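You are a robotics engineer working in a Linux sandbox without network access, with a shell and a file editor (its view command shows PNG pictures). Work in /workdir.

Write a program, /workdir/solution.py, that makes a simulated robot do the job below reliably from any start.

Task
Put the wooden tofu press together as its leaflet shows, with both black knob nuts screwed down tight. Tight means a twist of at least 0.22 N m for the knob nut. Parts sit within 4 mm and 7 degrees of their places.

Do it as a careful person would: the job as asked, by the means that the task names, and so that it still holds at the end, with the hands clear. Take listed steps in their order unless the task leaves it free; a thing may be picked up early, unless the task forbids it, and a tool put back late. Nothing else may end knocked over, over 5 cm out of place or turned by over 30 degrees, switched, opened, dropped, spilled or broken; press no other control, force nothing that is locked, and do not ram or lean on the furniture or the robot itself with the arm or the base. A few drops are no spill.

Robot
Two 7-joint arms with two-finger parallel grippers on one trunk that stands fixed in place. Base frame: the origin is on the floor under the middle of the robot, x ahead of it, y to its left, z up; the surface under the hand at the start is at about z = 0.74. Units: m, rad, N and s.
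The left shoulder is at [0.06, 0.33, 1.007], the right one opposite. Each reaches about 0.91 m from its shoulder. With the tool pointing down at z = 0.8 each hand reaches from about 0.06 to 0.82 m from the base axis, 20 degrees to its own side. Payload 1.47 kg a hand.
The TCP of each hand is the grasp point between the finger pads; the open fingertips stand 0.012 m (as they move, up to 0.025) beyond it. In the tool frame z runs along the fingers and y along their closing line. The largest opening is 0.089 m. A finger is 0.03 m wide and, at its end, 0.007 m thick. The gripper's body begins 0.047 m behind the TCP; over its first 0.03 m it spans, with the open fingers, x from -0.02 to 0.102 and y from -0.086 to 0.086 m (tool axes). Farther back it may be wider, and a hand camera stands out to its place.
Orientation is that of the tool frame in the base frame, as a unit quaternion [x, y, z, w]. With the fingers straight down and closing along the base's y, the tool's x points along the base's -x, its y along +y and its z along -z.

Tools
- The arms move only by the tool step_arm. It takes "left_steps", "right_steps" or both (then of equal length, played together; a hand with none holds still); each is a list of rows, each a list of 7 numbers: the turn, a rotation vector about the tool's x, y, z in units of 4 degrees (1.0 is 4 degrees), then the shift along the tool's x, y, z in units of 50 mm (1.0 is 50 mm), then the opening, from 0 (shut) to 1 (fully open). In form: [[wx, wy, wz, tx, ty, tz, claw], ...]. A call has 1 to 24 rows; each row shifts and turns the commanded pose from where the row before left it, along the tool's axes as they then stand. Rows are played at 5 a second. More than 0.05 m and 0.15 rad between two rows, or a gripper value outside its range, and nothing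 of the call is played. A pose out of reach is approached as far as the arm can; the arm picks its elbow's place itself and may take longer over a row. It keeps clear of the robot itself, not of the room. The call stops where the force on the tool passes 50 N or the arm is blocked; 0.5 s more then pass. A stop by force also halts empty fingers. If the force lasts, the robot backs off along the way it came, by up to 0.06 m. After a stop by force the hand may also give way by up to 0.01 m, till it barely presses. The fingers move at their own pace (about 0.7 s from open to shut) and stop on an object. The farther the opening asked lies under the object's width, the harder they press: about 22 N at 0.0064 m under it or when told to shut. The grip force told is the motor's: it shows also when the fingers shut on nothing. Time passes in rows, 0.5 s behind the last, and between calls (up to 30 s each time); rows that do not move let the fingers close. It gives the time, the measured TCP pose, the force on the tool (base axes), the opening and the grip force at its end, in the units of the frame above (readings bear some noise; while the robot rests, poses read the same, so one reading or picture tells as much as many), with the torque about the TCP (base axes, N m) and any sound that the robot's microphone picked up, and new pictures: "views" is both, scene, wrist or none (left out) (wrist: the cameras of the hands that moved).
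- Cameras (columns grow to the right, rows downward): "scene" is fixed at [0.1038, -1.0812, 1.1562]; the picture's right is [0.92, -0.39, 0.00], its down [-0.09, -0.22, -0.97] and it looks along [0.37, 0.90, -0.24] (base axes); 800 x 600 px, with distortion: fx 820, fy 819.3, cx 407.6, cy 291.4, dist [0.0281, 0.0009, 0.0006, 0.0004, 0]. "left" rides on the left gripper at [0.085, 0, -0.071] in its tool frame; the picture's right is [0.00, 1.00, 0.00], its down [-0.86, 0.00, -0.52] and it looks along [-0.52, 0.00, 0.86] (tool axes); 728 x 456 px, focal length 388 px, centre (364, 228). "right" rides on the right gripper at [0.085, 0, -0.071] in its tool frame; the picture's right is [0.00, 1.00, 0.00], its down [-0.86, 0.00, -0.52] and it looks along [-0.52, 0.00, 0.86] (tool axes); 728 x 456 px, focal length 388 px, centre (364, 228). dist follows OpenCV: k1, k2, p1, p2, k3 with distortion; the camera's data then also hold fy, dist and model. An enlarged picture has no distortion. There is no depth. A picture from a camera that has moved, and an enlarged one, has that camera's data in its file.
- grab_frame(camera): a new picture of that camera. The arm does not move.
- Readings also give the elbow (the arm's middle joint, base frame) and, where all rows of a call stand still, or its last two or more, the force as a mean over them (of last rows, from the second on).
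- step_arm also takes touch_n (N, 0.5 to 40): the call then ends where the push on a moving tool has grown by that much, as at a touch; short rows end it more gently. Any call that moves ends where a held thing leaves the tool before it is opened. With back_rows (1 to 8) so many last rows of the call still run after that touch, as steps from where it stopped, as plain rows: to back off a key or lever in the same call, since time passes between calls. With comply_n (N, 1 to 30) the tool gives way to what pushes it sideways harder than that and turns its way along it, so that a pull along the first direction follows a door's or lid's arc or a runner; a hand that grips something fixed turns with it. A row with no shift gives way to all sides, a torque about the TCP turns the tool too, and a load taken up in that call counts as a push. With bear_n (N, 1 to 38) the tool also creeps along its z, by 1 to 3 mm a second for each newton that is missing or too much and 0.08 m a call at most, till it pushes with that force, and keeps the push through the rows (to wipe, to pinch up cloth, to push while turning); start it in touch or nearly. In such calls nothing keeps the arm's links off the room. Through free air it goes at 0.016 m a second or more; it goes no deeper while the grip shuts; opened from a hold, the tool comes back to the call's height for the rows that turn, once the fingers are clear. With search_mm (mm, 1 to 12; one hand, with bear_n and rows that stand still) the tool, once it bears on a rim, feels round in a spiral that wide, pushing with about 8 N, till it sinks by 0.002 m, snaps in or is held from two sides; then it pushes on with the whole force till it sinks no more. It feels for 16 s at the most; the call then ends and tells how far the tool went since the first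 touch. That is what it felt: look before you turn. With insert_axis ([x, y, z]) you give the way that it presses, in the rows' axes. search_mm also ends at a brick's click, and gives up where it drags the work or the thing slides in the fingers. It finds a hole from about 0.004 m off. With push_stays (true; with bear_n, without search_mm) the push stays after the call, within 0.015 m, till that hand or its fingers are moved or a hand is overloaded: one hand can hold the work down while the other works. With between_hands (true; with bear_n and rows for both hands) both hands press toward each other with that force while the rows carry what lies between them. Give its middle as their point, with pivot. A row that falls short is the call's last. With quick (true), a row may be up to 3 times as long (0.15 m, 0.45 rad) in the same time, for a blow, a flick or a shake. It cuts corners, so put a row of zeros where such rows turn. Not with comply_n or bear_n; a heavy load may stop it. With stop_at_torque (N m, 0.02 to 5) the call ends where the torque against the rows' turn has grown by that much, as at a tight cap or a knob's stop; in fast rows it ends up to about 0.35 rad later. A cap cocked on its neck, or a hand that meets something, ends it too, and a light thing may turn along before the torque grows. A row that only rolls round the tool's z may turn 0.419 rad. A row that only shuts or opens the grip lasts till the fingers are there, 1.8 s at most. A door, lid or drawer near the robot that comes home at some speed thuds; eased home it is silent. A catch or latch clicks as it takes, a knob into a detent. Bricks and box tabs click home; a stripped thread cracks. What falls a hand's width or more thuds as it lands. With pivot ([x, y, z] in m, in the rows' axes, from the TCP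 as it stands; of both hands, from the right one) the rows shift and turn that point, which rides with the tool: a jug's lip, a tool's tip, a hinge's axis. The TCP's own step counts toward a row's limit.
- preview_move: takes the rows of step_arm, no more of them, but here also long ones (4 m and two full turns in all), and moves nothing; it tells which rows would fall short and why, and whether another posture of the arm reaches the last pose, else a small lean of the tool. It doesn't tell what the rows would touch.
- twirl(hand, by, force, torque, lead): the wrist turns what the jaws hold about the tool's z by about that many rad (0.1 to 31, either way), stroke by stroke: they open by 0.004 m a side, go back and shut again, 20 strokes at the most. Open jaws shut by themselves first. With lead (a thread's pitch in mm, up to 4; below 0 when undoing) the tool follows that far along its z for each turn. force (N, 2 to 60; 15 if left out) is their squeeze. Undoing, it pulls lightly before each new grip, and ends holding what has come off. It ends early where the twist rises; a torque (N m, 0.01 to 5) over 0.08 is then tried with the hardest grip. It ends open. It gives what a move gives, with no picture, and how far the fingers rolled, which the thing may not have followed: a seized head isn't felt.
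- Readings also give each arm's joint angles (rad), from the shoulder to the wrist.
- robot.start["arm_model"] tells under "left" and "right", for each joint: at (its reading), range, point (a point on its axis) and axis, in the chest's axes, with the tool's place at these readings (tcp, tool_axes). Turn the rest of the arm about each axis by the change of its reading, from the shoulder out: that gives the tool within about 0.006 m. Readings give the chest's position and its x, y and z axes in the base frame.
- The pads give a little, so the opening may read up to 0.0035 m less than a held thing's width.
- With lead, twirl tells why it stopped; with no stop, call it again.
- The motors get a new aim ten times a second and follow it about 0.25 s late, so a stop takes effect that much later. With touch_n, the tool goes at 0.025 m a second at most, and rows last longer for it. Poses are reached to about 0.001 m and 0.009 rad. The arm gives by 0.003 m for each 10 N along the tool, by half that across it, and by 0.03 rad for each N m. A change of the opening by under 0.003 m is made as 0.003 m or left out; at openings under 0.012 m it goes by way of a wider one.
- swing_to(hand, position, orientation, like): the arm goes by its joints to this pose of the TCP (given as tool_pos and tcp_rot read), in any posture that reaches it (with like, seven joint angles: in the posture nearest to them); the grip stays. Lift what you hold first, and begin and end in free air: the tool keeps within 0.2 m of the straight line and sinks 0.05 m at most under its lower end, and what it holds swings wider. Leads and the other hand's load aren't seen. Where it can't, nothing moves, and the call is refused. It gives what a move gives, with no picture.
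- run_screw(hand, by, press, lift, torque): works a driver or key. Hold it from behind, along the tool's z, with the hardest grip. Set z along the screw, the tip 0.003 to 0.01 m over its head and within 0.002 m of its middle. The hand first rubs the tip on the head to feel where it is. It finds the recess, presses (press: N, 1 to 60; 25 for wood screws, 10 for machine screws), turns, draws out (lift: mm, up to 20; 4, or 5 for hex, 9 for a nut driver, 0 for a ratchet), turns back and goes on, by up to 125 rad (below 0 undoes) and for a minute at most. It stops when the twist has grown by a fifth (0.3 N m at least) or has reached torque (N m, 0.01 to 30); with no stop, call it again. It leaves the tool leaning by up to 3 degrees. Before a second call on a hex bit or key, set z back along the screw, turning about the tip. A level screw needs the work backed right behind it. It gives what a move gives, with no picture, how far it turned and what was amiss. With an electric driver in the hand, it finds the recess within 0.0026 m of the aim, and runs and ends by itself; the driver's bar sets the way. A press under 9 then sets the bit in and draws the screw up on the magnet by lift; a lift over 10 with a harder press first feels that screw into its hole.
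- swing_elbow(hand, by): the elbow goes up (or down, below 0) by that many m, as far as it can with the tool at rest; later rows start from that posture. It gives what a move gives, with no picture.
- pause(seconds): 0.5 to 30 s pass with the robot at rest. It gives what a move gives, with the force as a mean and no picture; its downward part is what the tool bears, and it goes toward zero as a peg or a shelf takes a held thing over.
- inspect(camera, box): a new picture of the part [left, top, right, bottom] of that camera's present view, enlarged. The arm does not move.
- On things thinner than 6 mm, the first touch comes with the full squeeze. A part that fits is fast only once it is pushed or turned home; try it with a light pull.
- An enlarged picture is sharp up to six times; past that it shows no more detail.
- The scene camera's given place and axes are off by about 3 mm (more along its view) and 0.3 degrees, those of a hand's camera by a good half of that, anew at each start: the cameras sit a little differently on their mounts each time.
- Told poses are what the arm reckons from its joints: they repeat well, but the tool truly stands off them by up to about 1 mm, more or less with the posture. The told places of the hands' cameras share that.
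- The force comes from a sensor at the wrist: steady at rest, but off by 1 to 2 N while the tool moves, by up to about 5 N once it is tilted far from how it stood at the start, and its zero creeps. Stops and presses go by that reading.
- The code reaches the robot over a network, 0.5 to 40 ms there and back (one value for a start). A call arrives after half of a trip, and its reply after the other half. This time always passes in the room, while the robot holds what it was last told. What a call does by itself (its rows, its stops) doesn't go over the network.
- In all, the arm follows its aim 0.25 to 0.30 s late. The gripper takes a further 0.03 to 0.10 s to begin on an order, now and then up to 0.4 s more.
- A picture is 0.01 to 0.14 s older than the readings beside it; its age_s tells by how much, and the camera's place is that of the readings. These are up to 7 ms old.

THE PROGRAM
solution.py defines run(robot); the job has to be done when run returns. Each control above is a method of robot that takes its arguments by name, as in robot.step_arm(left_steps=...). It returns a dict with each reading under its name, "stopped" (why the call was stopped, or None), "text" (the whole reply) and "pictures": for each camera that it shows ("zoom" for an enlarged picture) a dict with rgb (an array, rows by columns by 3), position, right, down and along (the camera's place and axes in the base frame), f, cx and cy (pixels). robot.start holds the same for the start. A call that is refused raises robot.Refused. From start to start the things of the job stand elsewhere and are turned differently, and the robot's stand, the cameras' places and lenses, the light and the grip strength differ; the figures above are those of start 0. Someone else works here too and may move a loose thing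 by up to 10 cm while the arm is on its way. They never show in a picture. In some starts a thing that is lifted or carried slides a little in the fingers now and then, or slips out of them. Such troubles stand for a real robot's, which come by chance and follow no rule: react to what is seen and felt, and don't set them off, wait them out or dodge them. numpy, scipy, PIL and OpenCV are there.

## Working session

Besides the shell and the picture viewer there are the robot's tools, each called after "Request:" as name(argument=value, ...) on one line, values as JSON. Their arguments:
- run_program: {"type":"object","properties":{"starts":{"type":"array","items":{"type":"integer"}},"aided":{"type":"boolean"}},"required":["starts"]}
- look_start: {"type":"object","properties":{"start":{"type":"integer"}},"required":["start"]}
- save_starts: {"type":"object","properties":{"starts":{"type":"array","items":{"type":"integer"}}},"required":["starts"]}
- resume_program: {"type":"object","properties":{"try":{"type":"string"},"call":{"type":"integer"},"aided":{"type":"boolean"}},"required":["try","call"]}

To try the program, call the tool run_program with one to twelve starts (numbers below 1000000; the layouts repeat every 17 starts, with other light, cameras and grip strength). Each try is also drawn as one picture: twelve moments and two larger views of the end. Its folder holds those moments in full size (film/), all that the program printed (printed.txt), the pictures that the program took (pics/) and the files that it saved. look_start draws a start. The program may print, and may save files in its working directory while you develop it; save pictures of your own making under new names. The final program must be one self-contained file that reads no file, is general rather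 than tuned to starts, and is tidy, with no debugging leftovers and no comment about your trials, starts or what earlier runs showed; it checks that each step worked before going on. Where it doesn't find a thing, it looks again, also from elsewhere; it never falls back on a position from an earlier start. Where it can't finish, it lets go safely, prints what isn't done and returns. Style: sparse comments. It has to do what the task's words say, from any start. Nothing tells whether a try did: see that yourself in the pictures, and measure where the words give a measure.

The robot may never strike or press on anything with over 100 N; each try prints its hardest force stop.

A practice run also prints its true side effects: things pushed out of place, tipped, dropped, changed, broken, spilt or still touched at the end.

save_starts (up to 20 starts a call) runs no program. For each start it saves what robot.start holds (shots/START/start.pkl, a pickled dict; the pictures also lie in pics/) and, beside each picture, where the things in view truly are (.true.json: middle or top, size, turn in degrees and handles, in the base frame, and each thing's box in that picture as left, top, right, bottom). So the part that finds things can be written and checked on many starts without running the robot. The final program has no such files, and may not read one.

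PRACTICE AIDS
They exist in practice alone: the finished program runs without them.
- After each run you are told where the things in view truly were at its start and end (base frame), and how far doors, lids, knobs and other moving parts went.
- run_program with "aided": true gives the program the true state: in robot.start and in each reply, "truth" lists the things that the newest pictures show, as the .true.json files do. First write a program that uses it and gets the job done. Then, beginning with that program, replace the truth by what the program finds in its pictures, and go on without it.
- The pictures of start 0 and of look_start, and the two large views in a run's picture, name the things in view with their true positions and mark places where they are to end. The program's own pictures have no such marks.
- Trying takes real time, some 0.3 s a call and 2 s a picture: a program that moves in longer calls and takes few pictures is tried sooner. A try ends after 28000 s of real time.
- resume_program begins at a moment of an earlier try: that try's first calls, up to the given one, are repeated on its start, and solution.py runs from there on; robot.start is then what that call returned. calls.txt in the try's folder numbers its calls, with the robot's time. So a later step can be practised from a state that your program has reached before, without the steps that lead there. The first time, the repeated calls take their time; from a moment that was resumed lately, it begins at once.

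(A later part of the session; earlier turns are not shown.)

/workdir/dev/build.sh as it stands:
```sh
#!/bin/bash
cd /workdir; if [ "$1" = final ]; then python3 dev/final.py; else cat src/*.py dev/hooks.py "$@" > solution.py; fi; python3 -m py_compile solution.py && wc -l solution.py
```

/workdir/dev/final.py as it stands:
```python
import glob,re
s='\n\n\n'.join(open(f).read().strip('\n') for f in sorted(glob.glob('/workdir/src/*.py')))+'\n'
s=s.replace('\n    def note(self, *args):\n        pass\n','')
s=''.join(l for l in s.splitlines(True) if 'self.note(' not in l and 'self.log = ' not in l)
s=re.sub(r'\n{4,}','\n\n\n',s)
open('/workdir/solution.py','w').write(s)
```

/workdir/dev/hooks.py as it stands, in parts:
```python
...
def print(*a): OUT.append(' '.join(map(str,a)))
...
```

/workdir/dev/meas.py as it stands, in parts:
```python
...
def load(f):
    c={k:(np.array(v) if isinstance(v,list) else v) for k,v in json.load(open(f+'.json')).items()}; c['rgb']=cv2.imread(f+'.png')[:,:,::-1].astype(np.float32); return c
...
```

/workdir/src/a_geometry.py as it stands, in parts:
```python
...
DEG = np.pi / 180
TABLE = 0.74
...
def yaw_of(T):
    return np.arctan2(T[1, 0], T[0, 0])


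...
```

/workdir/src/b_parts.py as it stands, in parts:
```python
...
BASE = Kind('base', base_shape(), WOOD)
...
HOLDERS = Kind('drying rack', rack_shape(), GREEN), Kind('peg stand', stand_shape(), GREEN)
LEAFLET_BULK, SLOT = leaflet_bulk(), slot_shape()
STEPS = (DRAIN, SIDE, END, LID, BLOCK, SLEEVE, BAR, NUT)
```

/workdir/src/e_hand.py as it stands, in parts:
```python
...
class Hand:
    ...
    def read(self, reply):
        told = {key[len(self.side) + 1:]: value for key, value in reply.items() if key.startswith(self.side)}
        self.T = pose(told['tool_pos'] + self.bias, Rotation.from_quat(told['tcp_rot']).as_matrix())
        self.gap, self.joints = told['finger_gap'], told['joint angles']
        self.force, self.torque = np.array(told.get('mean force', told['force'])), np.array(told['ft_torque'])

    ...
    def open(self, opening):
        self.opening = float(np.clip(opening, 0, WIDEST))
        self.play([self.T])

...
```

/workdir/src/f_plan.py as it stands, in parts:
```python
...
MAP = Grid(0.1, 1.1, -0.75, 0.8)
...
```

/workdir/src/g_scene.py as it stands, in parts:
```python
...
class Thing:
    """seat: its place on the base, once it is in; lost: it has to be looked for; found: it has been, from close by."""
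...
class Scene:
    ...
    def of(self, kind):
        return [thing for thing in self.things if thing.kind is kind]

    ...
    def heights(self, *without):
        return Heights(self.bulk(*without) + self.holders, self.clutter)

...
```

```bash
cd /workdir && sed -n 150,260p runs/070_start100/calls.txt | cut -c1-130; cat /tmp/e3.py; cat dev/hooks.py | head -120
```

```text
150 266.3 s step_arm
151 271.7 s step_arm
152 274.2 s step_arm
153 275.4 s step_arm
154 276.4 s pause
155 276.4 s grab_frame
156 277.2 s step_arm
157 279.9 s step_arm
158 280.7 s step_arm
159 281.7 s pause
160 281.7 s grab_frame
161 286.7 s step_arm
162 290.1 s step_arm
163 291.2 s swing_elbow
164 296.8 s step_arm
165 297.8 s pause
166 297.8 s grab_frame
167 303.6 s step_arm
168 308.9 s step_arm
169 312.5 s step_arm
170 313.4 s swing_elbow
171 314.4 s swing_to
172 315.2 s step_arm
173 315.9 s step_arm
174 321.5 s step_arm
175 322.4 s step_arm
176 328.8 s step_arm
177 329.8 s pause
178 329.8 s grab_frame
179 330.8 s step_arm
180 334.6 s step_arm
181 335.7 s step_arm
182 336.8 s pause
183 336.8 s grab_frame
184 337.8 s step_arm
185 343.1 s step_arm
186 343.9 s step_arm
187 344.6 s step_arm
188 345.6 s pause
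189 345.7 s grab_frame
190 365.7 s step_arm
191 371.3 s step_arm
192 373.4 s step_arm
193 375.7 s step_arm
194 376.8 s pause
195 376.8 s grab_frame
196 377.8 s step_arm
197 383.1 s step_arm
198 383.9 s step_arm
199 384.6 s step_arm
200 385.7 s pause
201 385.7 s grab_frame
202 416.4 s step_arm
203 418.0 s step_arm
204 419.9 s step_arm
205 423.2 s step_arm
206 424.0 s step_arm
207 425.0 s pause
208 425.0 s grab_frame
209 425.8 s step_arm
210 428.6 s step_arm
211 429.3 s step_arm
212 430.3 s pause
213 430.4 s grab_frame
214 431.6 s step_arm
215 436.9 s step_arm
216 438.9 s step_arm
217 439.7 s swing_elbow
218 440.7 s swing_to
219 441.5 s step_arm
220 442.3 s step_arm
221 447.6 s step_arm
222 449.0 s step_arm
223 450.1 s step_arm
224 451.2 s pause
225 451.2 s grab_frame
226 452.0 s step_arm
227 454.7 s step_arm
228 455.6 s swing_elbow
229 456.9 s swing_to
230 457.6 s step_arm
231 458.6 s pause
232 458.7 s grab_frame
233 463.9 s step_arm
234 466.2 s step_arm
235 471.7 s step_arm
236 472.8 s pause
237 472.8 s grab_frame
238 478.8 s step_arm
239 484.3 s step_arm
240 487.9 s step_arm
241 489.1 s swing_elbow
242 489.9 s step_arm
243 490.7 s step_arm
244 496.0 s step_arm
245 498.0 s step_arm
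246 504.3 s step_arm
247 505.4 s pause
248 505.4 s grab_frame
249 506.3 s step_arm
250 510.1 s step_arm
251 511.2 s step_arm
252 512.2 s pause
253 512.3 s grab_frame
254 513.2 s step_arm
255 518.6 s step_arm
256 519.3 s step_arm
257 520.1 s step_arm
258 521.1 s pause
259 521.1 s grab_frame
260 539.6 s step_arm
Job.tighten=lambda s,n: None
ATTEMPTS=10


# dev hooks
import sys, pickle, traceback
np.set_printoptions(precision=2,suppress=True,linewidth=200)
LOG=[]; VIEWS=[]; NOW=[0]
def six_of(T): return np.r_[T[:3,3]*1e3,turn_vector(T[:3,:3])/DEG]
_look=Hand.look
def look(self):
    v=_look(self); v.n=len(VIEWS); VIEWS.append(dict(side=self.side,rgb=v.rgb,f=v.f,centre=v.centre,tool=v.tool,gap=self.gap,fix=self.camera_fix,tint=self.table_tint,things=[(t.kind.name,t.T,t.seat) for t in JOB.scene.things],load=self.load and (self.load.kind.name,self.grip.T))); return v
Hand.look=look
_read=Hand.read; ELBOW=[9]
def read(self,r):
    _read(self,r); self.text=r.get('text',''); self.F=r[self.side+'_finger_force']; e=r[self.side+'_elbow'][2]
    if e<ELBOW[0]-.02: ELBOW[0]=e; print('   elbow',self.side,e,r['time_s']) if e<1.1 else 0
Hand.read=read
_play=Hand.play
def play(self,poses,**o):
    r=_play(self,poses,**o)
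    if r and 'as much as was asked' not in r and 'stop_at_torque' not in o: print('   STOP',self.side,r[:200],self.joints)
    return r
Hand.play=play
_fol=Hand.follow
def follow(self,way,*a,**o):
    try: _fol(self,way,*a,**o)
    except Lost: raise
    except Trouble as t:
        print('   FAIL',self.side,six_of(self.T)[:3].round(),'goal',six_of(way[-1])[:3].round(),np.round(np.array(apart(self.T,way[-1]))*(1e3,57)),np.round(self.joints,2),'reach',round(norm(self.wrist(way[-1])[0]),3),[l for l in self.text.splitlines() if 'row' in l]); raise
Hand.follow=follow
_ref=Scene.refined
def refined(self,thing,views,T):
    r=_ref(self,thing,views,T)
    if len(views)==1: print(f'   refined v{views[0].n}',thing.kind.name,round(r[0],2),six_of(inv(T)@r[1])[[0,1,5]])
    return r
Scene.refined=refined
def truth_of(job): return ''
def note(self,what,*a):
    if what=='held':
        h,fs,g,H=a; up=np.sign((h.T@H)[2,2]); print(f'   v{len(VIEWS)-1}',' '.join(f'{f.score:.2f}' for f in fs[:3]+[g]),(six_of(inv(H)@g.T)[[0,1,2,4]]*(1,1,up,1)).round(1))
    elif what=='located': print(f'   located v{len(VIEWS)-1}',a[0].name,f'{a[1]:.2f}',a[2] is not None and ((apply(a[2],a[0].middle)*1e3).round(),a[2][2,:3].round(2)))
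    elif what in('base','miss','holders','stood'): OUT[-1]+=f' {what[0]} '+' '.join(f'{x:.2g}' if x<9 else f'{x:.0f}' for x in a)
    elif what=='plan':
        thing,k,p=a
        if p: self.nominal=p.grip.T
        print('PLAN',thing.kind.name,thing.middle*1e3,k,p and f"{p.hand.side} cost {p.cost:.1f} tilt {np.arccos(min(1,-(p.start@p.grip.T)[2,2]))/DEG:.0f} lean {p.lean/DEG:.0f} tip {apply(p.grip.T,finger_tip(p.grip.width)*Z)*1e3}")
    elif what=='side': OUT[-1]+=f' side {a[0].score:.2f} {six_of(inv(a[1])@a[0].T)[:3].round(1)}'
    elif what=='gripped':
        OUT[-1]+=f' gap {a[0].gap} F{a[0].F}'
    elif what in('mouth','down'): OUT[-1]+=f' {what} {a[0]:.1f}'+'!'*(len(a)>1 and bool(a[1]))
    elif what=='seated':
        t,f,P=a; off=inv(P)@f.T; ok=f.score>.7 and apart(P,f.T)[1]<.04
        if not ok or t.kind not in (SIDE,END) or not hasattr(t,'told'): t.told=1; print(f'   IN {t.kind.name[:4]}{t.seat} v{len(VIEWS)-1} {f.score:.2f} n{f.seen}',((apply(off,t.kind.middle)-t.kind.middle)*1e3).round(1),(turn_vector(off[:3,:3])/DEG).round(1))
    elif what=='nut': print(f'   nut v{len(VIEWS)-1} {a[0].score:.2f}',six_of(inv(a[1])@a[0].T)[[0,1,2,5]].round(1),f'z{a[0].T[2,3]*1e3-740:.1f} t{a[2]/2/np.pi:.1f}')
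    elif what=='stroke': OUT[-1]+=f' | {a[0]:.2f} {"slip" if a[1] else ""} '+' '.join(f'{t*100:.0f}' for t in a[2].log[0])+f' g{a[2].log[1]*1e3:.1f}'
    else: print('  ',what,*[np.round(x,3 if what in('nut','creep','stroke','closed','open') else 1).tolist() if isinstance(x,(float,np.ndarray)) else x for x in a])
Job.note=note; Scene.note=note
_init=Job.__init__
def init(self,robot):
    global JOB
    JOB=self; _init(self,robot)
Job.__init__=init
_run=run
_print=print; OUT=['']
def print(*a): OUT.append(' '.join(map(str,a)))
class Counter:
    def __init__(s,robot): s.r=robot; s.n=RESUME[1] if RESUME else 0
    def __getattr__(s,k):
        a=getattr(s.r,k)
        if not callable(a) or isinstance(a,type): return a
        def f(**kw):
            s.n+=1; r=a(**kw)
            if k=='grab_frame': TRUTH[0]=r.get('truth')
            side=kw.get('hand') or next((x[:-6] for x in kw if x.endswith('_steps')),None)
            if side: JOINTS.append(f"{s.n} {k} {side} {np.array(r[side+'_tool_pos']).round(2)} {np.round(r[side+'_joint angles'],2)}")
            return r
        return f
RESUME=None; SNAPS={}; JOINTS=[]
def snap(job):
    sc=job.scene; n=job.hands[0].robot.n
    if any(h.load for h in job.hands): return
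    SNAPS[n]=dict(things=[(t.kind.name,t.T,t.seat,t.tight) for t in sc.things],leaflet=[T for _,T in sc.leaflet],holders=[([k.shape for k in HOLDERS].index(sh),T) for sh,T in sc.holders],area=np.packbits(sc.area),bare=np.packbits(sc.bare),clutter=np.packbits(sc.clutter),hands=[{k:getattr(h,k) for k in ('camera_fix','bias','table_tint','opening','parked')} for h in job.hands])
    print(f'@{n}')
def snapped(f):
    def g(self,*a):
        snap(self); return f(self,*a)
    return g
Job.install=snapped(Job.install); Job.tighten=snapped(Job.tighten)
_survey=Job.survey
def survey(self):
    if not RESUME: return _survey(self)
    s=pickle.load(open(f'/workdir/runs/{RESUME[0]}/snaps.pkl','rb'))[RESUME[1]]; sc=self.scene
    kinds={k.name:k for k in (BASE,)+STEPS}
    for name,T,seat,tight in s['things']:
        t=Thing(kinds[name],T); t.seat=seat; t.tight=tight; sc.things.append(t)
    sc.base=sc.of(BASE)[0]; sc.leaflet=[(LEAFLET_BULK,T) for T in s['leaflet']]; sc.holders=[(HOLDERS[k].shape,T) for k,T in s['holders']]; self.surveyed=True; sc.bare=np.unpackbits(s.get('bare',s['area']))[:MAP.size[0]*MAP.size[1]].reshape(MAP.size); sc.area=np.unpackbits(s['area'])[:MAP.size[0]*MAP.size[1]].reshape(MAP.size); sc.clutter=np.unpackbits(s['clutter'])[:MAP.size[0]*MAP.size[1]].reshape(MAP.size)
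    for h,d in zip(self.hands,s['hands']): h.__dict__.update(d); h.rest()
Job.survey=survey
DROPS={}; CUR=[None]; TIP=[0]
_play2=Hand.play
def play2(self,poses,**o):
    if self.load and CUR[0] is not None:
        for k,(A,B) in enumerate(zip([self.T,*poses],poses)):
            CUR[0]-=norm(A[:3,3]-B[:3,3])
            if CUR[0]<0:
                CUR[0]=None; _play2(self,poses[:k+1],**o); TIP[0] and _play2(self,between(self.T,shifted(swung(self.T,self.T[:3,3],(self.T@inv(self.grip.T))[:3,0]*TIP[0]*DEG),.02*Z))); t=self.unload(); t.lost=True; self.open(self.grip.gap)
                raise Lost(f'INJECTED {t.kind.name} at {(t.middle*1e3).round()}')
    return _play2(self,poses,**o)
Hand.play=play2
_take=Job.take
def take(self,thing,plan):
    d=DROPS.get(thing.kind.name); CUR[0]=d.pop(0) if d and not thing.found and not hasattr(thing,'tried') else None; thing.tried=1
    CUR[0],TIP[0]=CUR[0] if isinstance(CUR[0],tuple) else (CUR[0],0)
    return _take(self,thing,plan)
Job.take=take
def run(robot):
    try: _run(Counter(robot))
    except Exception: print('Trace',traceback.format_exc().splitlines()[-1][:100]); sys.exc_info()[0] is Trouble or print(traceback.format_exc()[-500:])
    open('log.txt','w').write('\n'.join(OUT)+'\n'); _print('\n'.join(l.split(' b 0')[0][:90] for l in OUT if l.startswith(('Troub','Trace','Not','The')))[-600:])
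    pickle.dump(SNAPS,open('snaps.pkl','wb')); open('joints.txt','w').write('\n'.join(JOINTS)+'\n')
    pickle.dump(HELD,open('held.pkl','wb'))
```

View /workdir/runs/070_start100/film.png

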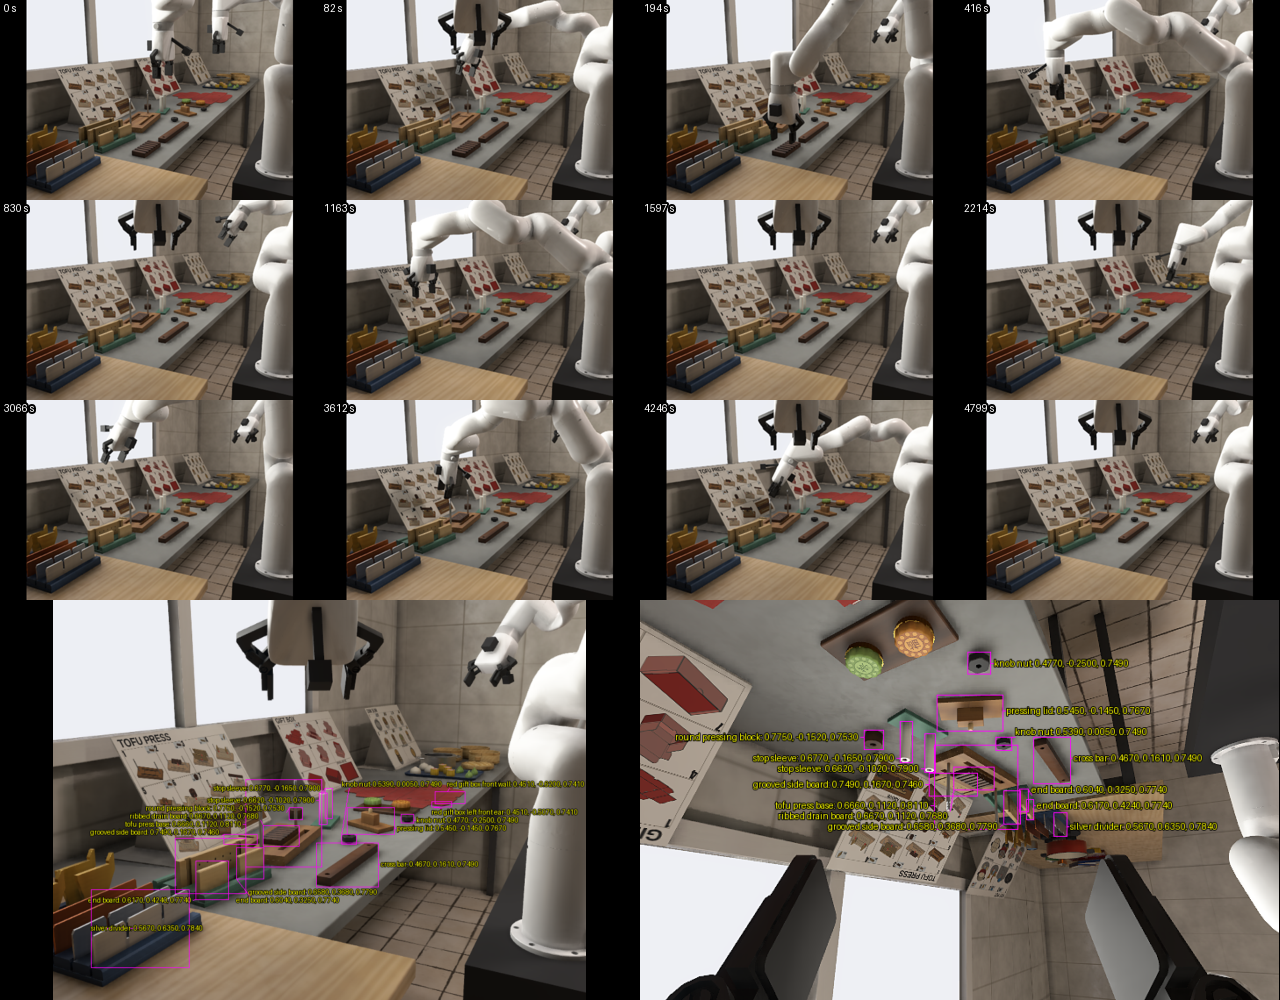

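```bash
cd /workdir && wc -l runs/070_start100/calls.txt && ls runs/070_start100/pics | wc -l && ls runs/070_start100/pics | tail -12; cat /tmp/mp.py; sed -n 120,200p dev/hooks.py
```

```text
2087 runs/070_start100/calls.txt
588
957_right.json
957_right.png
964_right.json
964_right.png
969_right.json
969_right.png
974_right.json
974_right.png
985_left.json
985_left.png
992_left.json
992_left.png
import sys,cv2,numpy as np,glob
ims=[cv2.resize(cv2.imread(glob.glob(f'/workdir/runs/{sys.argv[1]}/pics/{int(n):03d}_*.png')[0]),(728,456)) for n in sys.argv[2:]]
while len(ims)%2: ims.append(ims[0]*0)
cv2.imwrite('/workdir/dev/m.png',np.vstack([np.hstack(ims[i:i+2]) for i in range(0,len(ims),2)]))
    pickle.dump(HELD,open('held.pkl','wb'))
    for v in VIEWS: v['rgb']=cv2.imencode('.png',v['rgb'])[1]
    pickle.dump(VIEWS,open('views.pkl','wb'))
HELD=[]; TRUTH=[None]
_hp=Job.held_pose
def held_pose(self,hand,views):
    if not HELD or HELD[-1]['n']!=len(VIEWS)-2 or len(views)<3 or views[-1].hand is not hand or HELD[-1]['kind']!=hand.load.kind.name:
        shapes={id(k.shape):k.name for k in KINDS_ALL}
        HELD.append(dict(n=len(VIEWS)-1,kind=hand.load.kind.name,grip=hand.grip.T,width=hand.grip.width,T=hand.T,gap=hand.gap,truth=TRUTH[0],views=[dict(rgb=cv2.imencode('.png',v.rgb)[1],f=v.f,centre=v.centre,tool=v.tool,fix=v.hand.camera_fix,gap=hand.gap,own=v.hand is hand,members=v.hand is not hand and [(shapes.get(id(s)),T) for s,T in v.fingers.members]) for v in views]))
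    return _hp(self,hand,views)
Job.held_pose=held_pose
KINDS_ALL=(BASE,)+STEPS
```

```bash
cd /workdir && grep -n "" runs/070_start100/calls.txt | sed -n 395,470p | cut -d: -f2 | tr '\n' ';' | cut -c1-2500; ls runs/070_start100/pics | grep png | sort -n | sed -n 30,90p | tr '\n' ' '
```

```text
395 874.6 s swing_to;396 875.3 s step_arm;397 876.1 s step_arm;398 881.5 s step_arm;399 882.4 s step_arm;400 888.8 s step_arm;401 889.9 s pause;402 889.9 s grab_frame;403 890.8 s step_arm;404 894.6 s step_arm;405 895.7 s step_arm;406 896.7 s pause;407 896.7 s grab_frame;408 897.6 s step_arm;409 903.0 s step_arm;410 903.7 s step_arm;411 904.5 s step_arm;412 905.5 s pause;413 905.5 s grab_frame;414 924.9 s step_arm;415 930.2 s step_arm;416 932.4 s step_arm;417 934.8 s step_arm;418 935.8 s pause;419 935.8 s grab_frame;420 936.8 s step_arm;421 942.1 s step_arm;422 942.9 s step_arm;423 943.6 s step_arm;424 944.6 s pause;425 944.7 s grab_frame;426 972.1 s step_arm;427 973.4 s step_arm;428 977.3 s step_arm;429 978.8 s step_arm;430 981.3 s step_arm;431 984.5 s step_arm;432 986.0 s step_arm;433 987.0 s step_arm;434 990.5 s step_arm;435 992.1 s step_arm;436 995.4 s step_arm;437 996.1 s step_arm;438 997.2 s pause;439 997.2 s grab_frame;440 998.0 s step_arm;441 1001.5 s step_arm;442 1003.0 s step_arm;443 1004.1 s pause;444 1004.1 s grab_frame;445 1006.1 s step_arm;446 1011.4 s step_arm;447 1013.5 s step_arm;448 1014.6 s swing_elbow;449 1015.5 s step_arm;450 1016.2 s step_arm;451 1021.6 s step_arm;452 1023.0 s step_arm;453 1024.1 s step_arm;454 1025.1 s pause;455 1025.2 s grab_frame;456 1025.9 s step_arm;457 1028.7 s step_arm;458 1029.5 s step_arm;459 1030.5 s pause;460 1030.5 s grab_frame;461 1034.8 s step_arm;462 1037.7 s step_arm;463 1038.6 s swing_elbow;464 1040.6 s swing_to;465 1046.1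 s step_arm;466 1047.1 s pause;467 1047.2 s grab_frame;468 1051.3 s step_arm;469 1053.2 s step_arm;470 1054.0 s step_arm;
190_right.png 197_right.png 211_left.png 216_left.png 222_left.png 229_left.png 236_left.png 244_left.png 249_left.png 262_right.png 269_right.png 275_right.png 287_left.png 292_left.png 299_left.png 306_left.png 311_left.png 327_left.png 333_left.png 344_right.png 351_right.png 357_right.png 370_left.png 375_left.png 381_left.png 388_left.png 394_left.png 409_left.png 414_left.png 426_right.png 433_right.png 438_right.png 451_left.png 456_left.png 462_left.png 469_left.png 475_left.png 490_left.png 495_left.png 506_right.png 512_right.png 519_right.png 524_right.png 535_left.png 543_left.png 551_left.png 557_left.png 572_left.png 577_left.png 589_right.png 594_right.png 600_right.png 606_right.png 618_left.png 625_left.png 632_left.png 637_left.png 643_left.png 658_left.png 663_left.png 676_right.png 
```

```bash
cd /workdir && python3 - <<'E'
import glob,re
fs=sorted(glob.glob('runs/070_start100/pics/*.png'),key=lambda f:int(re.findall(r'/(\d+)_',f)[-1]))
print([f.split('/')[-1][:-4] for f in fs[-24:]])
E
cat src/b_parts.py | head -150
```

```text
['1984_right', '1989_right', '2000_left', '2007_left', '2015_left', '2023_left', '2034_right', '2041_right', '2046_right', '2058_left', '2063_left', '2069_left', '2074_left', '2080_left', '2087_left', '2092_left', '2104_right', '2111_right', '2116_right', '2121_right', '2126_right', '2132_right', '2145_left', '2152_left']
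# The parts: origin in the middle of the underside, x along the part, z up.
BASE_TOP, SLOT_FLOOR, POCKET_FLOOR, ROD_TOP = 23, 13, 19, 143
SLOT_Y, SIDE_Y, GROOVE_X, ROD_X = 36, 36.4, 65, 105
BAR_TOP, RACK_TOP, THREAD_PITCH = 122, 22, 1.25
LEAFLET_LEAN = 31 * DEG


def base_shape():
    s = Shape(3)
    s.box(125, 60, 0, SLOT_FLOOR)
    s.box(56, 26, 0, POCKET_FLOOR)
    s.loop(rect(125, 60, BASE_TOP))
    s.loop(rect(57, 27, BASE_TOP))
    s.posts(125, 60, 2, BASE_TOP)
    for k in (-1, 1):
        s.box(19.75, 60, 0, BASE_TOP, x=k * 105.25)
        s.box(125, 8, 0, BASE_TOP, y=k * 52)
        s.box(34, 28, 0, BASE_TOP, x=k * 91)
        s.box(57, 0.5, 0, BASE_TOP, y=k * 27.5)
        s.loop(rect(85.5, 8, BASE_TOP, y=k * (SLOT_Y + 0.1)))
        s.tube(4, BASE_TOP, ROD_TOP - 2, x=k * ROD_X)
        s.ring(3, ROD_TOP, x=k * ROD_X, n=16)
        s.solid(circle(4, ROD_TOP - 2, x=k * ROD_X), circle(3, ROD_TOP, x=k * ROD_X))
    return s


def drain_shape():
    s = Shape(2.5)
    s.box(55.5, 25.5, 0, 13)
    s.loop(rect(55.5, 25.5, 1))
    s.posts(55.5, 25.5, 2, 17)
    for i in range(-3, 4):
        s.box(5, 25.5, 13, 18, x=i * 16.7)
        s.loop(rect(4.6, 25.5, 18, x=i * 16.7))
    return s


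def side_shape():
    """The grooves are in the face toward +y."""
    s = Shape(2.5)
    s.box(85, 4, 0, 62, y=-2)
    s.box(58.5, 6, 0, 62)
    s.line((-85, -6, 62), (85, -6, 62))
    s.line((-58, 6, 62), (58, 6, 62))
    s.loop(rect(85, 6, 1.5))
    s.posts(85, 6, 2, 62)
    for k in (-1, 1):
        s.box(6.75, 6, 0, 62, x=k * 78.25)
        s.line((k * 85, -6, 62), (k * 85, 6, 62))
        s.line((k * 72, 6, 62), (k * 85, 6, 62))
        s.line((k * 59, 2, 62), (k * 71, 2, 62))
        for x, top in ((59.5, 58), (70.5, 72)):
            s.line((k * x, 6, 2), (k * x, 6, 59))
            s.line((k * top, 2, 62), (k * top, 6, 62))
        for x, z in itertools.product(range(-40, 41, 20), (29.3, 43.4)):
            s.loop(circle(2.1, 0, n=6)[:, [0, 2, 1]] + (x, k * 6, z))
    return s


def end_shape():
    s = Shape()
    s.solid(rect(32.3, 3.8, 0), rect(33.5, 5, 1.5), rect(33.5, 5, 50.5), rect(32.3, 3.8, 52))
    for z, shoulder in ((0, 1.5), (52, 50.5)):
        s.loop(rect(32.3, 3.8, z))
        s.loop(rect(33.5, 5, shoulder))
    s.posts(33.5, 5, 2, 50)
    return s


def lid_shape():
    s = Shape()
    s.box(58.5, 28.5, 0, 10)
    s.box(23.7, 10.7, 10, 39.6)
    s.tube(5, 40, 50)
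    s.solid(circle(5, 50), circle(3, 54))
    s.loop(rect(58.5, 28.5, 10))
    s.loop(rect(58.5, 28.5, 1.2))
    s.loop(rect(23.7, 10.7, 39.6))
    s.posts(23.7, 10.7, 11, 39)
    s.posts(58.5, 28.5, 2, 10)
    s.ring(3, 54, n=12)
    return s


def block_shape():
    s = Shape(1.5)
    s.tube(19, 0, 26)
    for z, lip in ((0.6, 0), (25.4, 26)):
        s.ring(19, z, n=60)
        s.ring(7.1, lip)
        s.ring(5.6, abs(lip - 1.5))
    return s


def sleeve_shape():
    s = Shape()
    s.tube(10, 0, 81)
    for z, lip in ((0.6, 0), (80.4, 81)):
        s.ring(10, z, n=40)
        s.ring(5.4, lip)
        s.skin = np.vstack([s.skin, circle(7.7, lip, n=12) * MM])
    return s


def bar_shape():
    s = Shape(3)
    s.box(122, 15, 0, 18)
    s.posts(121.8, 14.8, 1, 17)
    for z in (0.2, 17.8):
        s.loop(rect(121.8, 14.8, z))
    for z, k in itertools.product((0, 18), (-1, 1)):
        s.ring(5, z, x=k * ROD_X, n=20)
    return s


def nut_shape():
    """A knob with six lobes on a boss. It is held best across x or y, just beside its lobes."""
    s = Shape(1.5)
    s.solid(circle(15.4, 6.3), circle(15.4, 17), circle(14.5, 18))
    for angle in (15, 75, 135):
        s.solid(np.vstack([rect(16.7, 2, 6.3), rect(16.7, 2, 17)]) @ turn(Z * angle * DEG).T)
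    s.tube(11, 0, 6.3)
    for r, z, n in ((15.3, 18, 72), (16.25, 17, 72), (16.25, 6.3, 72), (4.2, 18, 24), (4.2, 0, 24)):
        s.ring(r, z, n=n, lobes=0.047)
    return s


def leaflet_shape():
    """The sheet's lower outline and its brown picture. Origin in the middle of the lower edge; it leans toward +y."""
    s = Shape(3)
    lean = turn(X * (np.pi / 2 - LEAFLET_LEAN)).T
    s.loop(rect(70.5, 33, 0, x=127.5, y=46) @ lean)
    for k in (-1, 1):
        s.line(k * 213 * X, k * 110 * X)
        s.line(k * 213 * X, (k * 213, 100, 0) @ lean)
    return s


def leaflet_bulk():
    s = Shape()
    for y in range(0, 170, 10):
        s.corners.append(rect(215, 5, (y + 10) / np.tan(LEAFLET_LEAN), y=y + 5) * MM)
    return s


def rack_shape():
    s = Shape(3)
    s.box(90, 68, 0, 8)
    for y, half in ((-62, 6), (-24, 16), (24, 16), (62, 6)):
        s.box(90, half, 0, RACK_TOP, y=y)
```

```bash
cd /workdir && python3 /tmp/mp.py 070_start100 2104 2111 2116 2121 2126 2132 && dev/build.sh /tmp/e3.py
```

```text
2357 solution.py
```

View /workdir/dev/m.png

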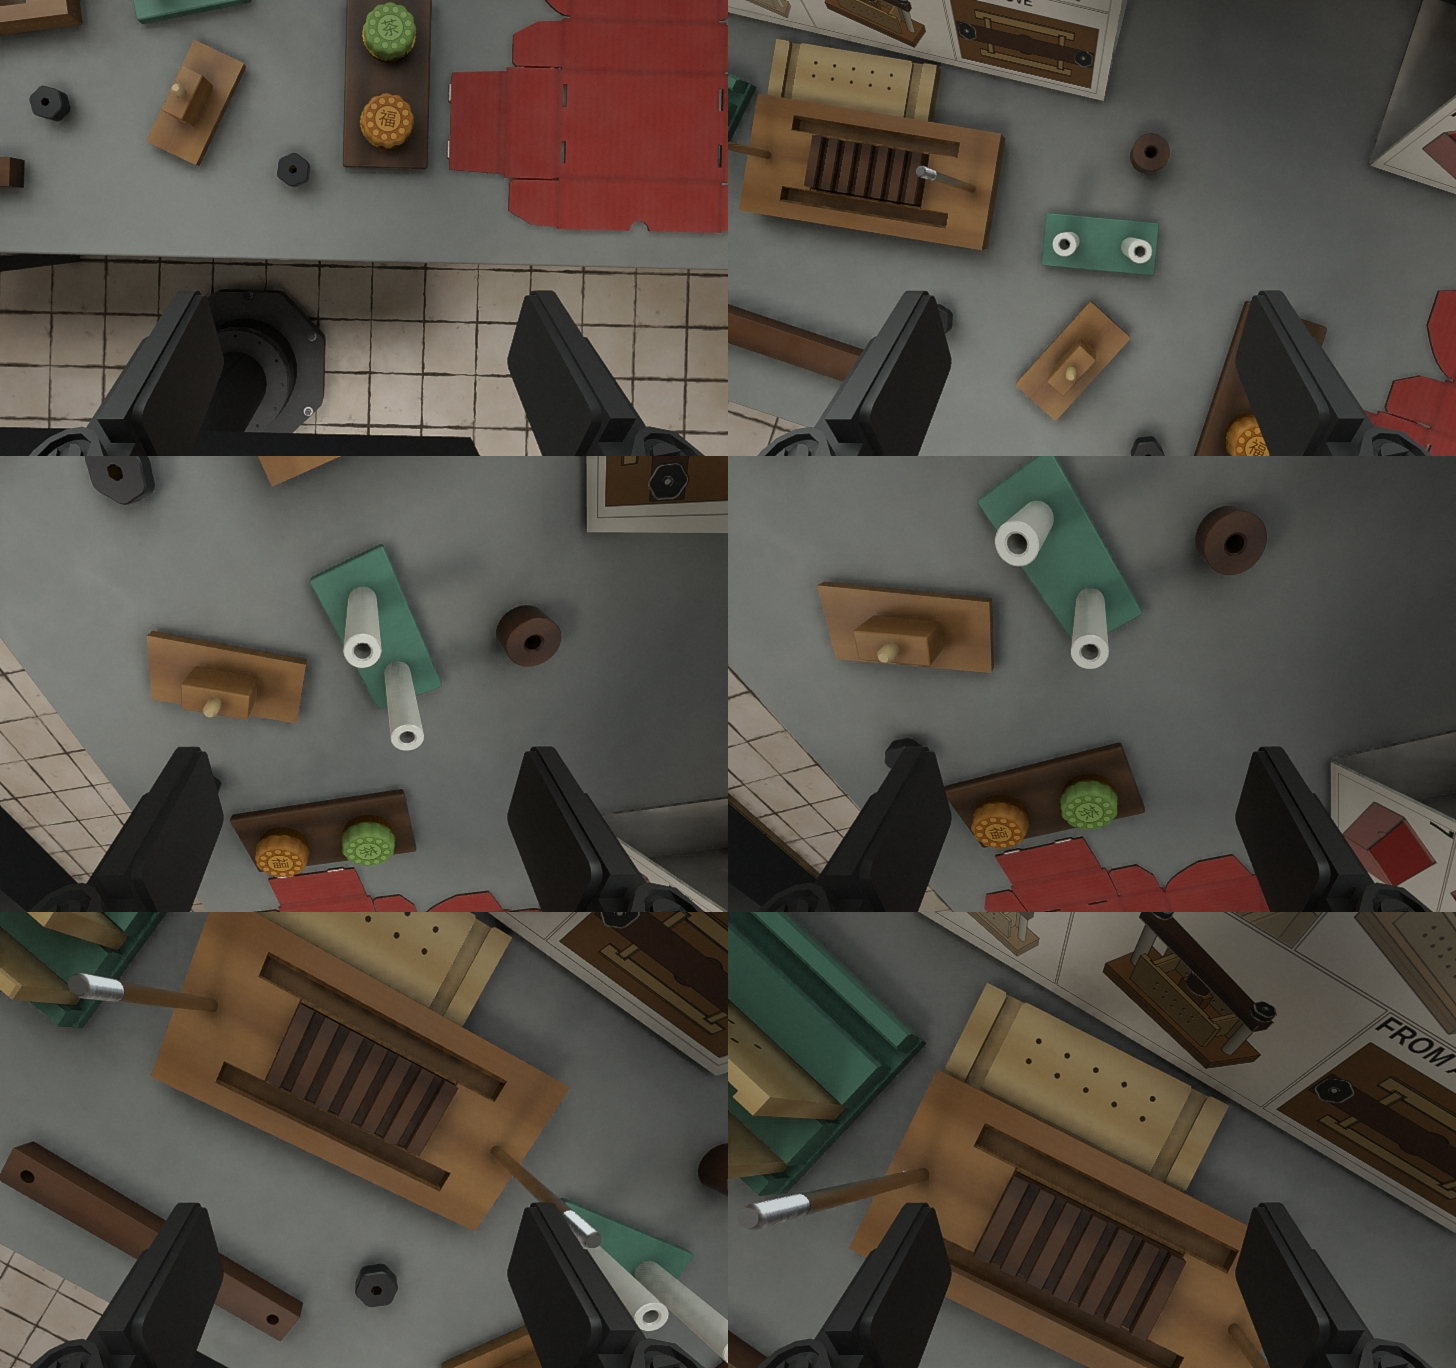

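```bash
cd /workdir && python3 /tmp/mp.py 070_start100 222 299 381 462 543 625 && python3 -c "
import cv2
im=cv2.imread('/workdir/dev/m.png'); cv2.imwrite('/workdir/dev/m.png',cv2.resize(im,None,fx=.6,fy=.6,interpolation=cv2.INTER_AREA))"
```

```text
(no output)
```

View /workdir/dev/m.png

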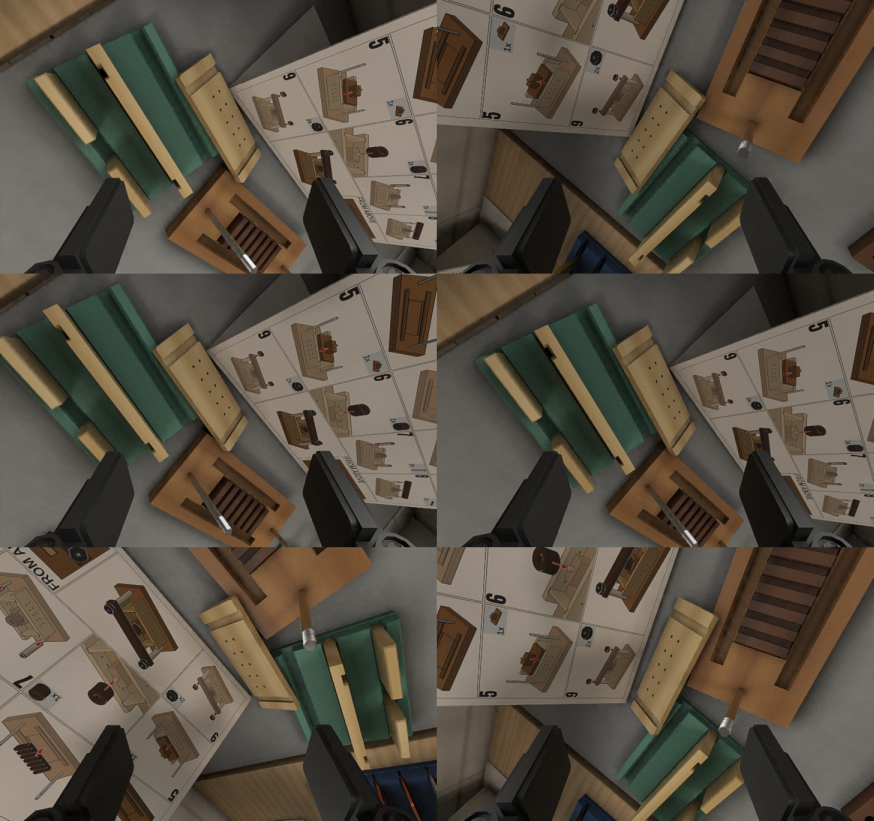

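```bash
cd /workdir && cat > /tmp/dr.py <<'E'
import sys,pickle,glob,numpy as np
exec(''.join(open(f).read() for f in sorted(glob.glob('/workdir/src/*.py'))))
np.set_printoptions(precision=3,suppress=True,linewidth=200)
snaps=pickle.load(open('/workdir/runs/071_start100/snaps.pkl','rb'))
print(list(snaps))
s=snaps[sorted(snaps)[1]]
sc=Scene(); kinds={k.name:k for k in (BASE,)+STEPS}
for name,T,seat,tight in s['things']:
    t=Thing(kinds[name],T); t.seat=seat; sc.things.append(t); print(name,t.middle,seat,round(yaw_of(T)/DEG))
sc.base=sc.of(BASE)[0]; sc.leaflet=[(LEAFLET_BULK,T) for T in s['leaflet']]; sc.holders=[(HOLDERS[k].shape,T) for k,T in s['holders']]
un=lambda a: np.unpackbits(a)[:MAP.size[0]*MAP.size[1]].reshape(MAP.size)
sc.bare,sc.area,sc.clutter=un(s['bare']),un(s['area']),un(s['clutter'])
print('leaflet',s['leaflet'][0][:3,3],yaw_of(s['leaflet'][0])/DEG)
h=sc.heights()
im=np.dstack([sc.bare*90+sc.area*90,np.clip((h.top-TABLE)*3000,0,255),sc.clutter*255]).astype(np.uint8)
print(im.shape,MAP.step)
cv2.imwrite('/workdir/dev/m.png',im[::-1,::-1])
E
python3 /tmp/dr.py; sed -n 1,140p src/e_hand.py
```

```text
[92, 121, 151, 183, 212, 244, 276, 311, 356, 388, 419, 450]
base [0.666 0.113 0.74 ] None 99
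cross bar [0.467 0.162 0.749] None 89
drain board [0.666 0.113 0.768] 0 99
side board [0.707 0.364 0.779] None 82
side board [0.659 0.369 0.779] None 82
end board [0.605 0.326 0.774] None 82
end board [0.618 0.423 0.774] None 82
lid [ 0.543 -0.144  0.765] None 156
sleeve [ 0.661 -0.101  0.79 ] None 0
sleeve [ 0.677 -0.166  0.79 ] None 0
pressing block [ 0.775 -0.152  0.753] None 0
knob nut [0.539 0.005 0.752] None 2
knob nut [ 0.477 -0.249  0.752] None 40
leaflet [0.796 0.125 0.74 ] -85.57806815445015
(500, 775, 3) 0.002

# ---------------------------------------------------------------- the arms

WIDEST, LIFT, GUARD = 0.0887, 32 * MM, 10
WRIST_BACK, WRIST_OFFSET, REACH, ROLL, STEEPEST = 0.2468, 0.076, 0.642, 2.7, 56 * DEG
UPPER_ARM, FOREARM, ELBOW_OFFSET = 0.2975, 0.3507, 13.6 * DEG


def wrist_bend(wrist, ahead):
    """The angle between forearm and tool with the elbow on top. Through zero, the wrist flips."""
    reach, out = norm(wrist, axis=-1), unit(wrist * (1, 1, 0))
    inner = np.arccos(np.clip((reach ** 2 + FOREARM ** 2 - UPPER_ARM ** 2) / (2 * reach * FOREARM), -1, 1))
    return np.arcsin(wrist[..., 2] / reach) - inner - ELBOW_OFFSET - np.arctan2(ahead[..., 2], dot(ahead, out))


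class Hand:
    def __init__(self, robot, side):
        self.robot, self.side, start = robot, side, robot.start
        model = start['arm_model'][side]
        self.shoulder = np.array(start['chest position']) + np.array(model['point'][0]) @ np.array(start['chest axes'])
        self.outward = np.sign(model['point'][0][1])
        self.slew, self.spin = np.sign([model['axis'][0][2], np.dot(model['axis'][6], model['tool_axes'][2])])
        self.camera_fix, self.bias, self.table_tint = np.eye(4), np.zeros(3), np.zeros(3)
        self.opening, self.load, self.grip, self.parked = WIDEST, None, None, True
        self.read(start)

    def read(self, reply):
        told = {key[len(self.side) + 1:]: value for key, value in reply.items() if key.startswith(self.side)}
        self.T = pose(told['tool_pos'] + self.bias, Rotation.from_quat(told['tcp_rot']).as_matrix())
        self.gap, self.joints = told['finger_gap'], told['joint angles']
        self.force, self.torque = np.array(told.get('mean force', told['force'])), np.array(told['ft_torque'])

    def wrist(self, T):
        """For tool poses: the wrist as seen from the shoulder, the way that it offsets the tool, and the roll."""
        ahead, camera = T[..., :3, 2], T[..., :3, 0]
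        back = T[..., :3, 3] - WRIST_BACK * ahead - self.shoulder
        out = unit(back * (1, 1, 0))
        out = unit(out - dot(out, ahead)[..., None] * ahead)
        return back - WRIST_OFFSET * out, out, np.arctan2(dot(np.cross(out, camera), ahead), dot(out, camera))

    def strain(self, T):
        """How awkward tool poses are for this arm; infinite where it can't take them."""
        wrist, _, roll = self.wrist(T)
        reach, tilt = norm(wrist, axis=-1), np.arccos(np.clip(-T[..., 2, 2], -1, 1))
        cost = (np.square(tilt / (30 * DEG)) + np.square(np.maximum(reach - 0.6, 0) / 0.028)
                + np.square(np.maximum(np.abs(roll) - 2, 0) / 0.5) + np.square(np.maximum(0.3 - reach, 0) / 0.05))
        across = np.maximum(-self.outward * T[..., 1, 3] - 0.1, 0)
        straight = np.maximum(0.15 - wrist_bend(wrist, T[..., :3, 2]), 0)
        able = (reach < REACH) & (np.abs(roll) < ROLL) & (tilt < STEEPEST)
        return np.where(able, cost + np.square(across / 0.15) + np.square(straight / 0.1), np.inf)

    def within_reach(self, T):
        wrist = self.wrist(T)[0]
        over = norm(wrist[:2]) - np.sqrt(max(REACH ** 2 - wrist[2] ** 2, 0.01))
        return shifted(T, -max(over, 0) * unit(wrist * (1, 1, 0)))

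    def crossing(self, goal, height, inward):
        """Level way from above the tool to above goal; the last joint never turns past its end."""
        joint = self.spin * self.joints[6]
        roll = joint + wrap(self.wrist(self.T)[2] - joint)
        spin = self.wrist(goal)[2] - roll
        shift, tip = goal[:3, 3] - self.T[:3, 3], goal[:3, 2] - self.T[:3, 2]
        n = int(max((norm(shift[:2]) + 2 * inward) / 0.015, (abs(spin) + norm(tip)) / 0.08)) + 2
        way = []
        for s in np.linspace(0, 1, n):
            T = np.eye(4)
            T[:3, 3] = (self.T[:3, 3] + s * shift) * (1, 1, 0) + height * Z - inward * min(1, 4 * s, 4 - 4 * s) * X
            T[:3, 2] = unit(self.T[:3, 2] + s * tip)
            T[:3, 0] = turn(T[:3, 2] * (roll + s * spin)) @ self.wrist(T)[1]
            T[:3, 1] = np.cross(T[:3, 2], T[:3, 0])
            way.append(self.within_reach(T))
        return way

    def skin(self, opening=None):
        """Points on the hand and its load, in the tool's axes, while the fingers go to that opening."""
        gaps = [round(gap, 2) for gap in (self.gap, opening or self.gap)]
        skin = hand_shape(min(gaps), max(gaps)).skin[::2]
        return np.vstack([skin, apply(inv(self.grip.T), self.load.kind.shape.skin[::2])]) if self.load else skin

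    def unload(self):
        thing, self.load = self.load, None
        thing.T = self.T @ inv(self.grip.T)
        return thing

    def play(self, poses, **options):
        """Leads the tool through the poses. Gives why it stopped, or None."""
        steps = [inv(A) @ B for A, B in zip([self.T, *poses], poses)]
        rows = [[*map(float, np.r_[turn_vector(S[:3, :3]) / (4 * DEG), S[:3, 3] / 0.05, self.opening / WIDEST])]
                for S in steps]
        for k in range(0, len(rows), 24):
            reply = self.robot.step_arm(**{self.side + '_steps': rows[k:k + 24]}, **options)
            self.read(reply)
            if self.load and self.gap < self.grip.width - 5 * MM:
                thing = self.unload()
                thing.lost = True
                raise Lost(f'the {thing.kind.name} slipped out of the fingers')
            if reply['stopped']:
                return reply['stopped']
        return None

    def follow(self, way, slack=1, **options):
        poses = [self.T]
        for T, after in zip(way, way[1:] + [None]):
            if after is None or np.greater(apart(poses[-1], after), (0.032, 0.11)).any():
                poses += between(poses[-1], T, 0.04, 0.13)
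        stopped = self.play(poses[1:], **options)
        if np.greater(apart(self.T, way[-1]), (slack * 5 * MM, slack * 2 * DEG)).any():
            raise Trouble(f'the {self.side} arm did not get through ({stopped})')

    def go(self, T):
        self.follow([T], touch_n=GUARD)

    def feel(self, by, force=5, step=2 * MM):
        """Shifts the tool slowly until it touches something. Gives whether it did."""
        return self.play(between(self.T, shifted(self.T, by), step), touch_n=force) is not None

    def open(self, opening):
        self.opening = float(np.clip(opening, 0, WIDEST))
        self.play([self.T])

    def close_on(self, width):
        """Squeezes as hard as the fingers can. Gives whether they hold something that wide."""
        self.open(width - 14 * MM)
        return -4 * MM < self.gap - width < 2.5 * MM

    def rise(self, by):
        self.play(between(self.T, self.within_reach(shifted(self.T, by * Z)), 8 * MM))

    def release(self):
        self.unload()
        self.open(self.grip.gap)
        self.rise(LIFT)

    def straighten(self):
        """Brings the elbow back into the upright plane through shoulder and wrist, with the tool at rest."""
        if abs(self.joints[2]) > 0.4:
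            with suppress(self.robot.Refused):
                self.read(self.robot.swing_elbow(hand=self.side, by=0.3))
        q = self.joints
        if abs(q[2]) > 0.4 and (abs(q[1]) * q[2] ** 2 < 0.1 or self.T[2, 3] > 1.03):
```

View /workdir/dev/m.png

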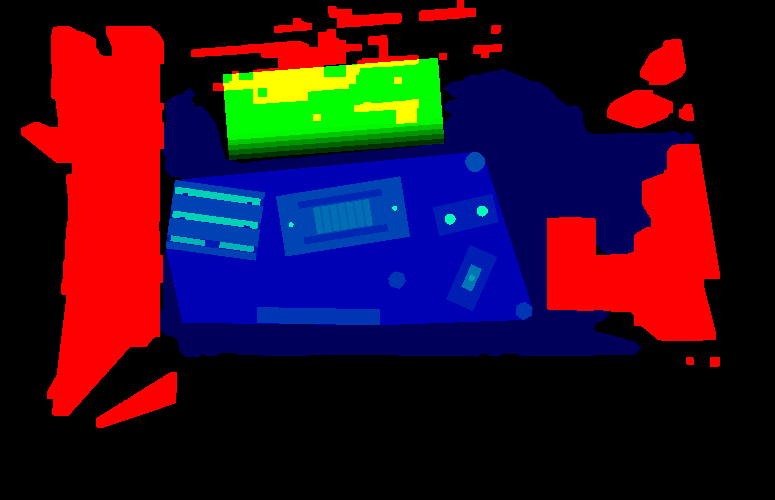

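```bash
cd /workdir && dev/build.sh final && cmp solution.py old/final_v9.py && echo same
```

```text
2198 solution.py
same
```

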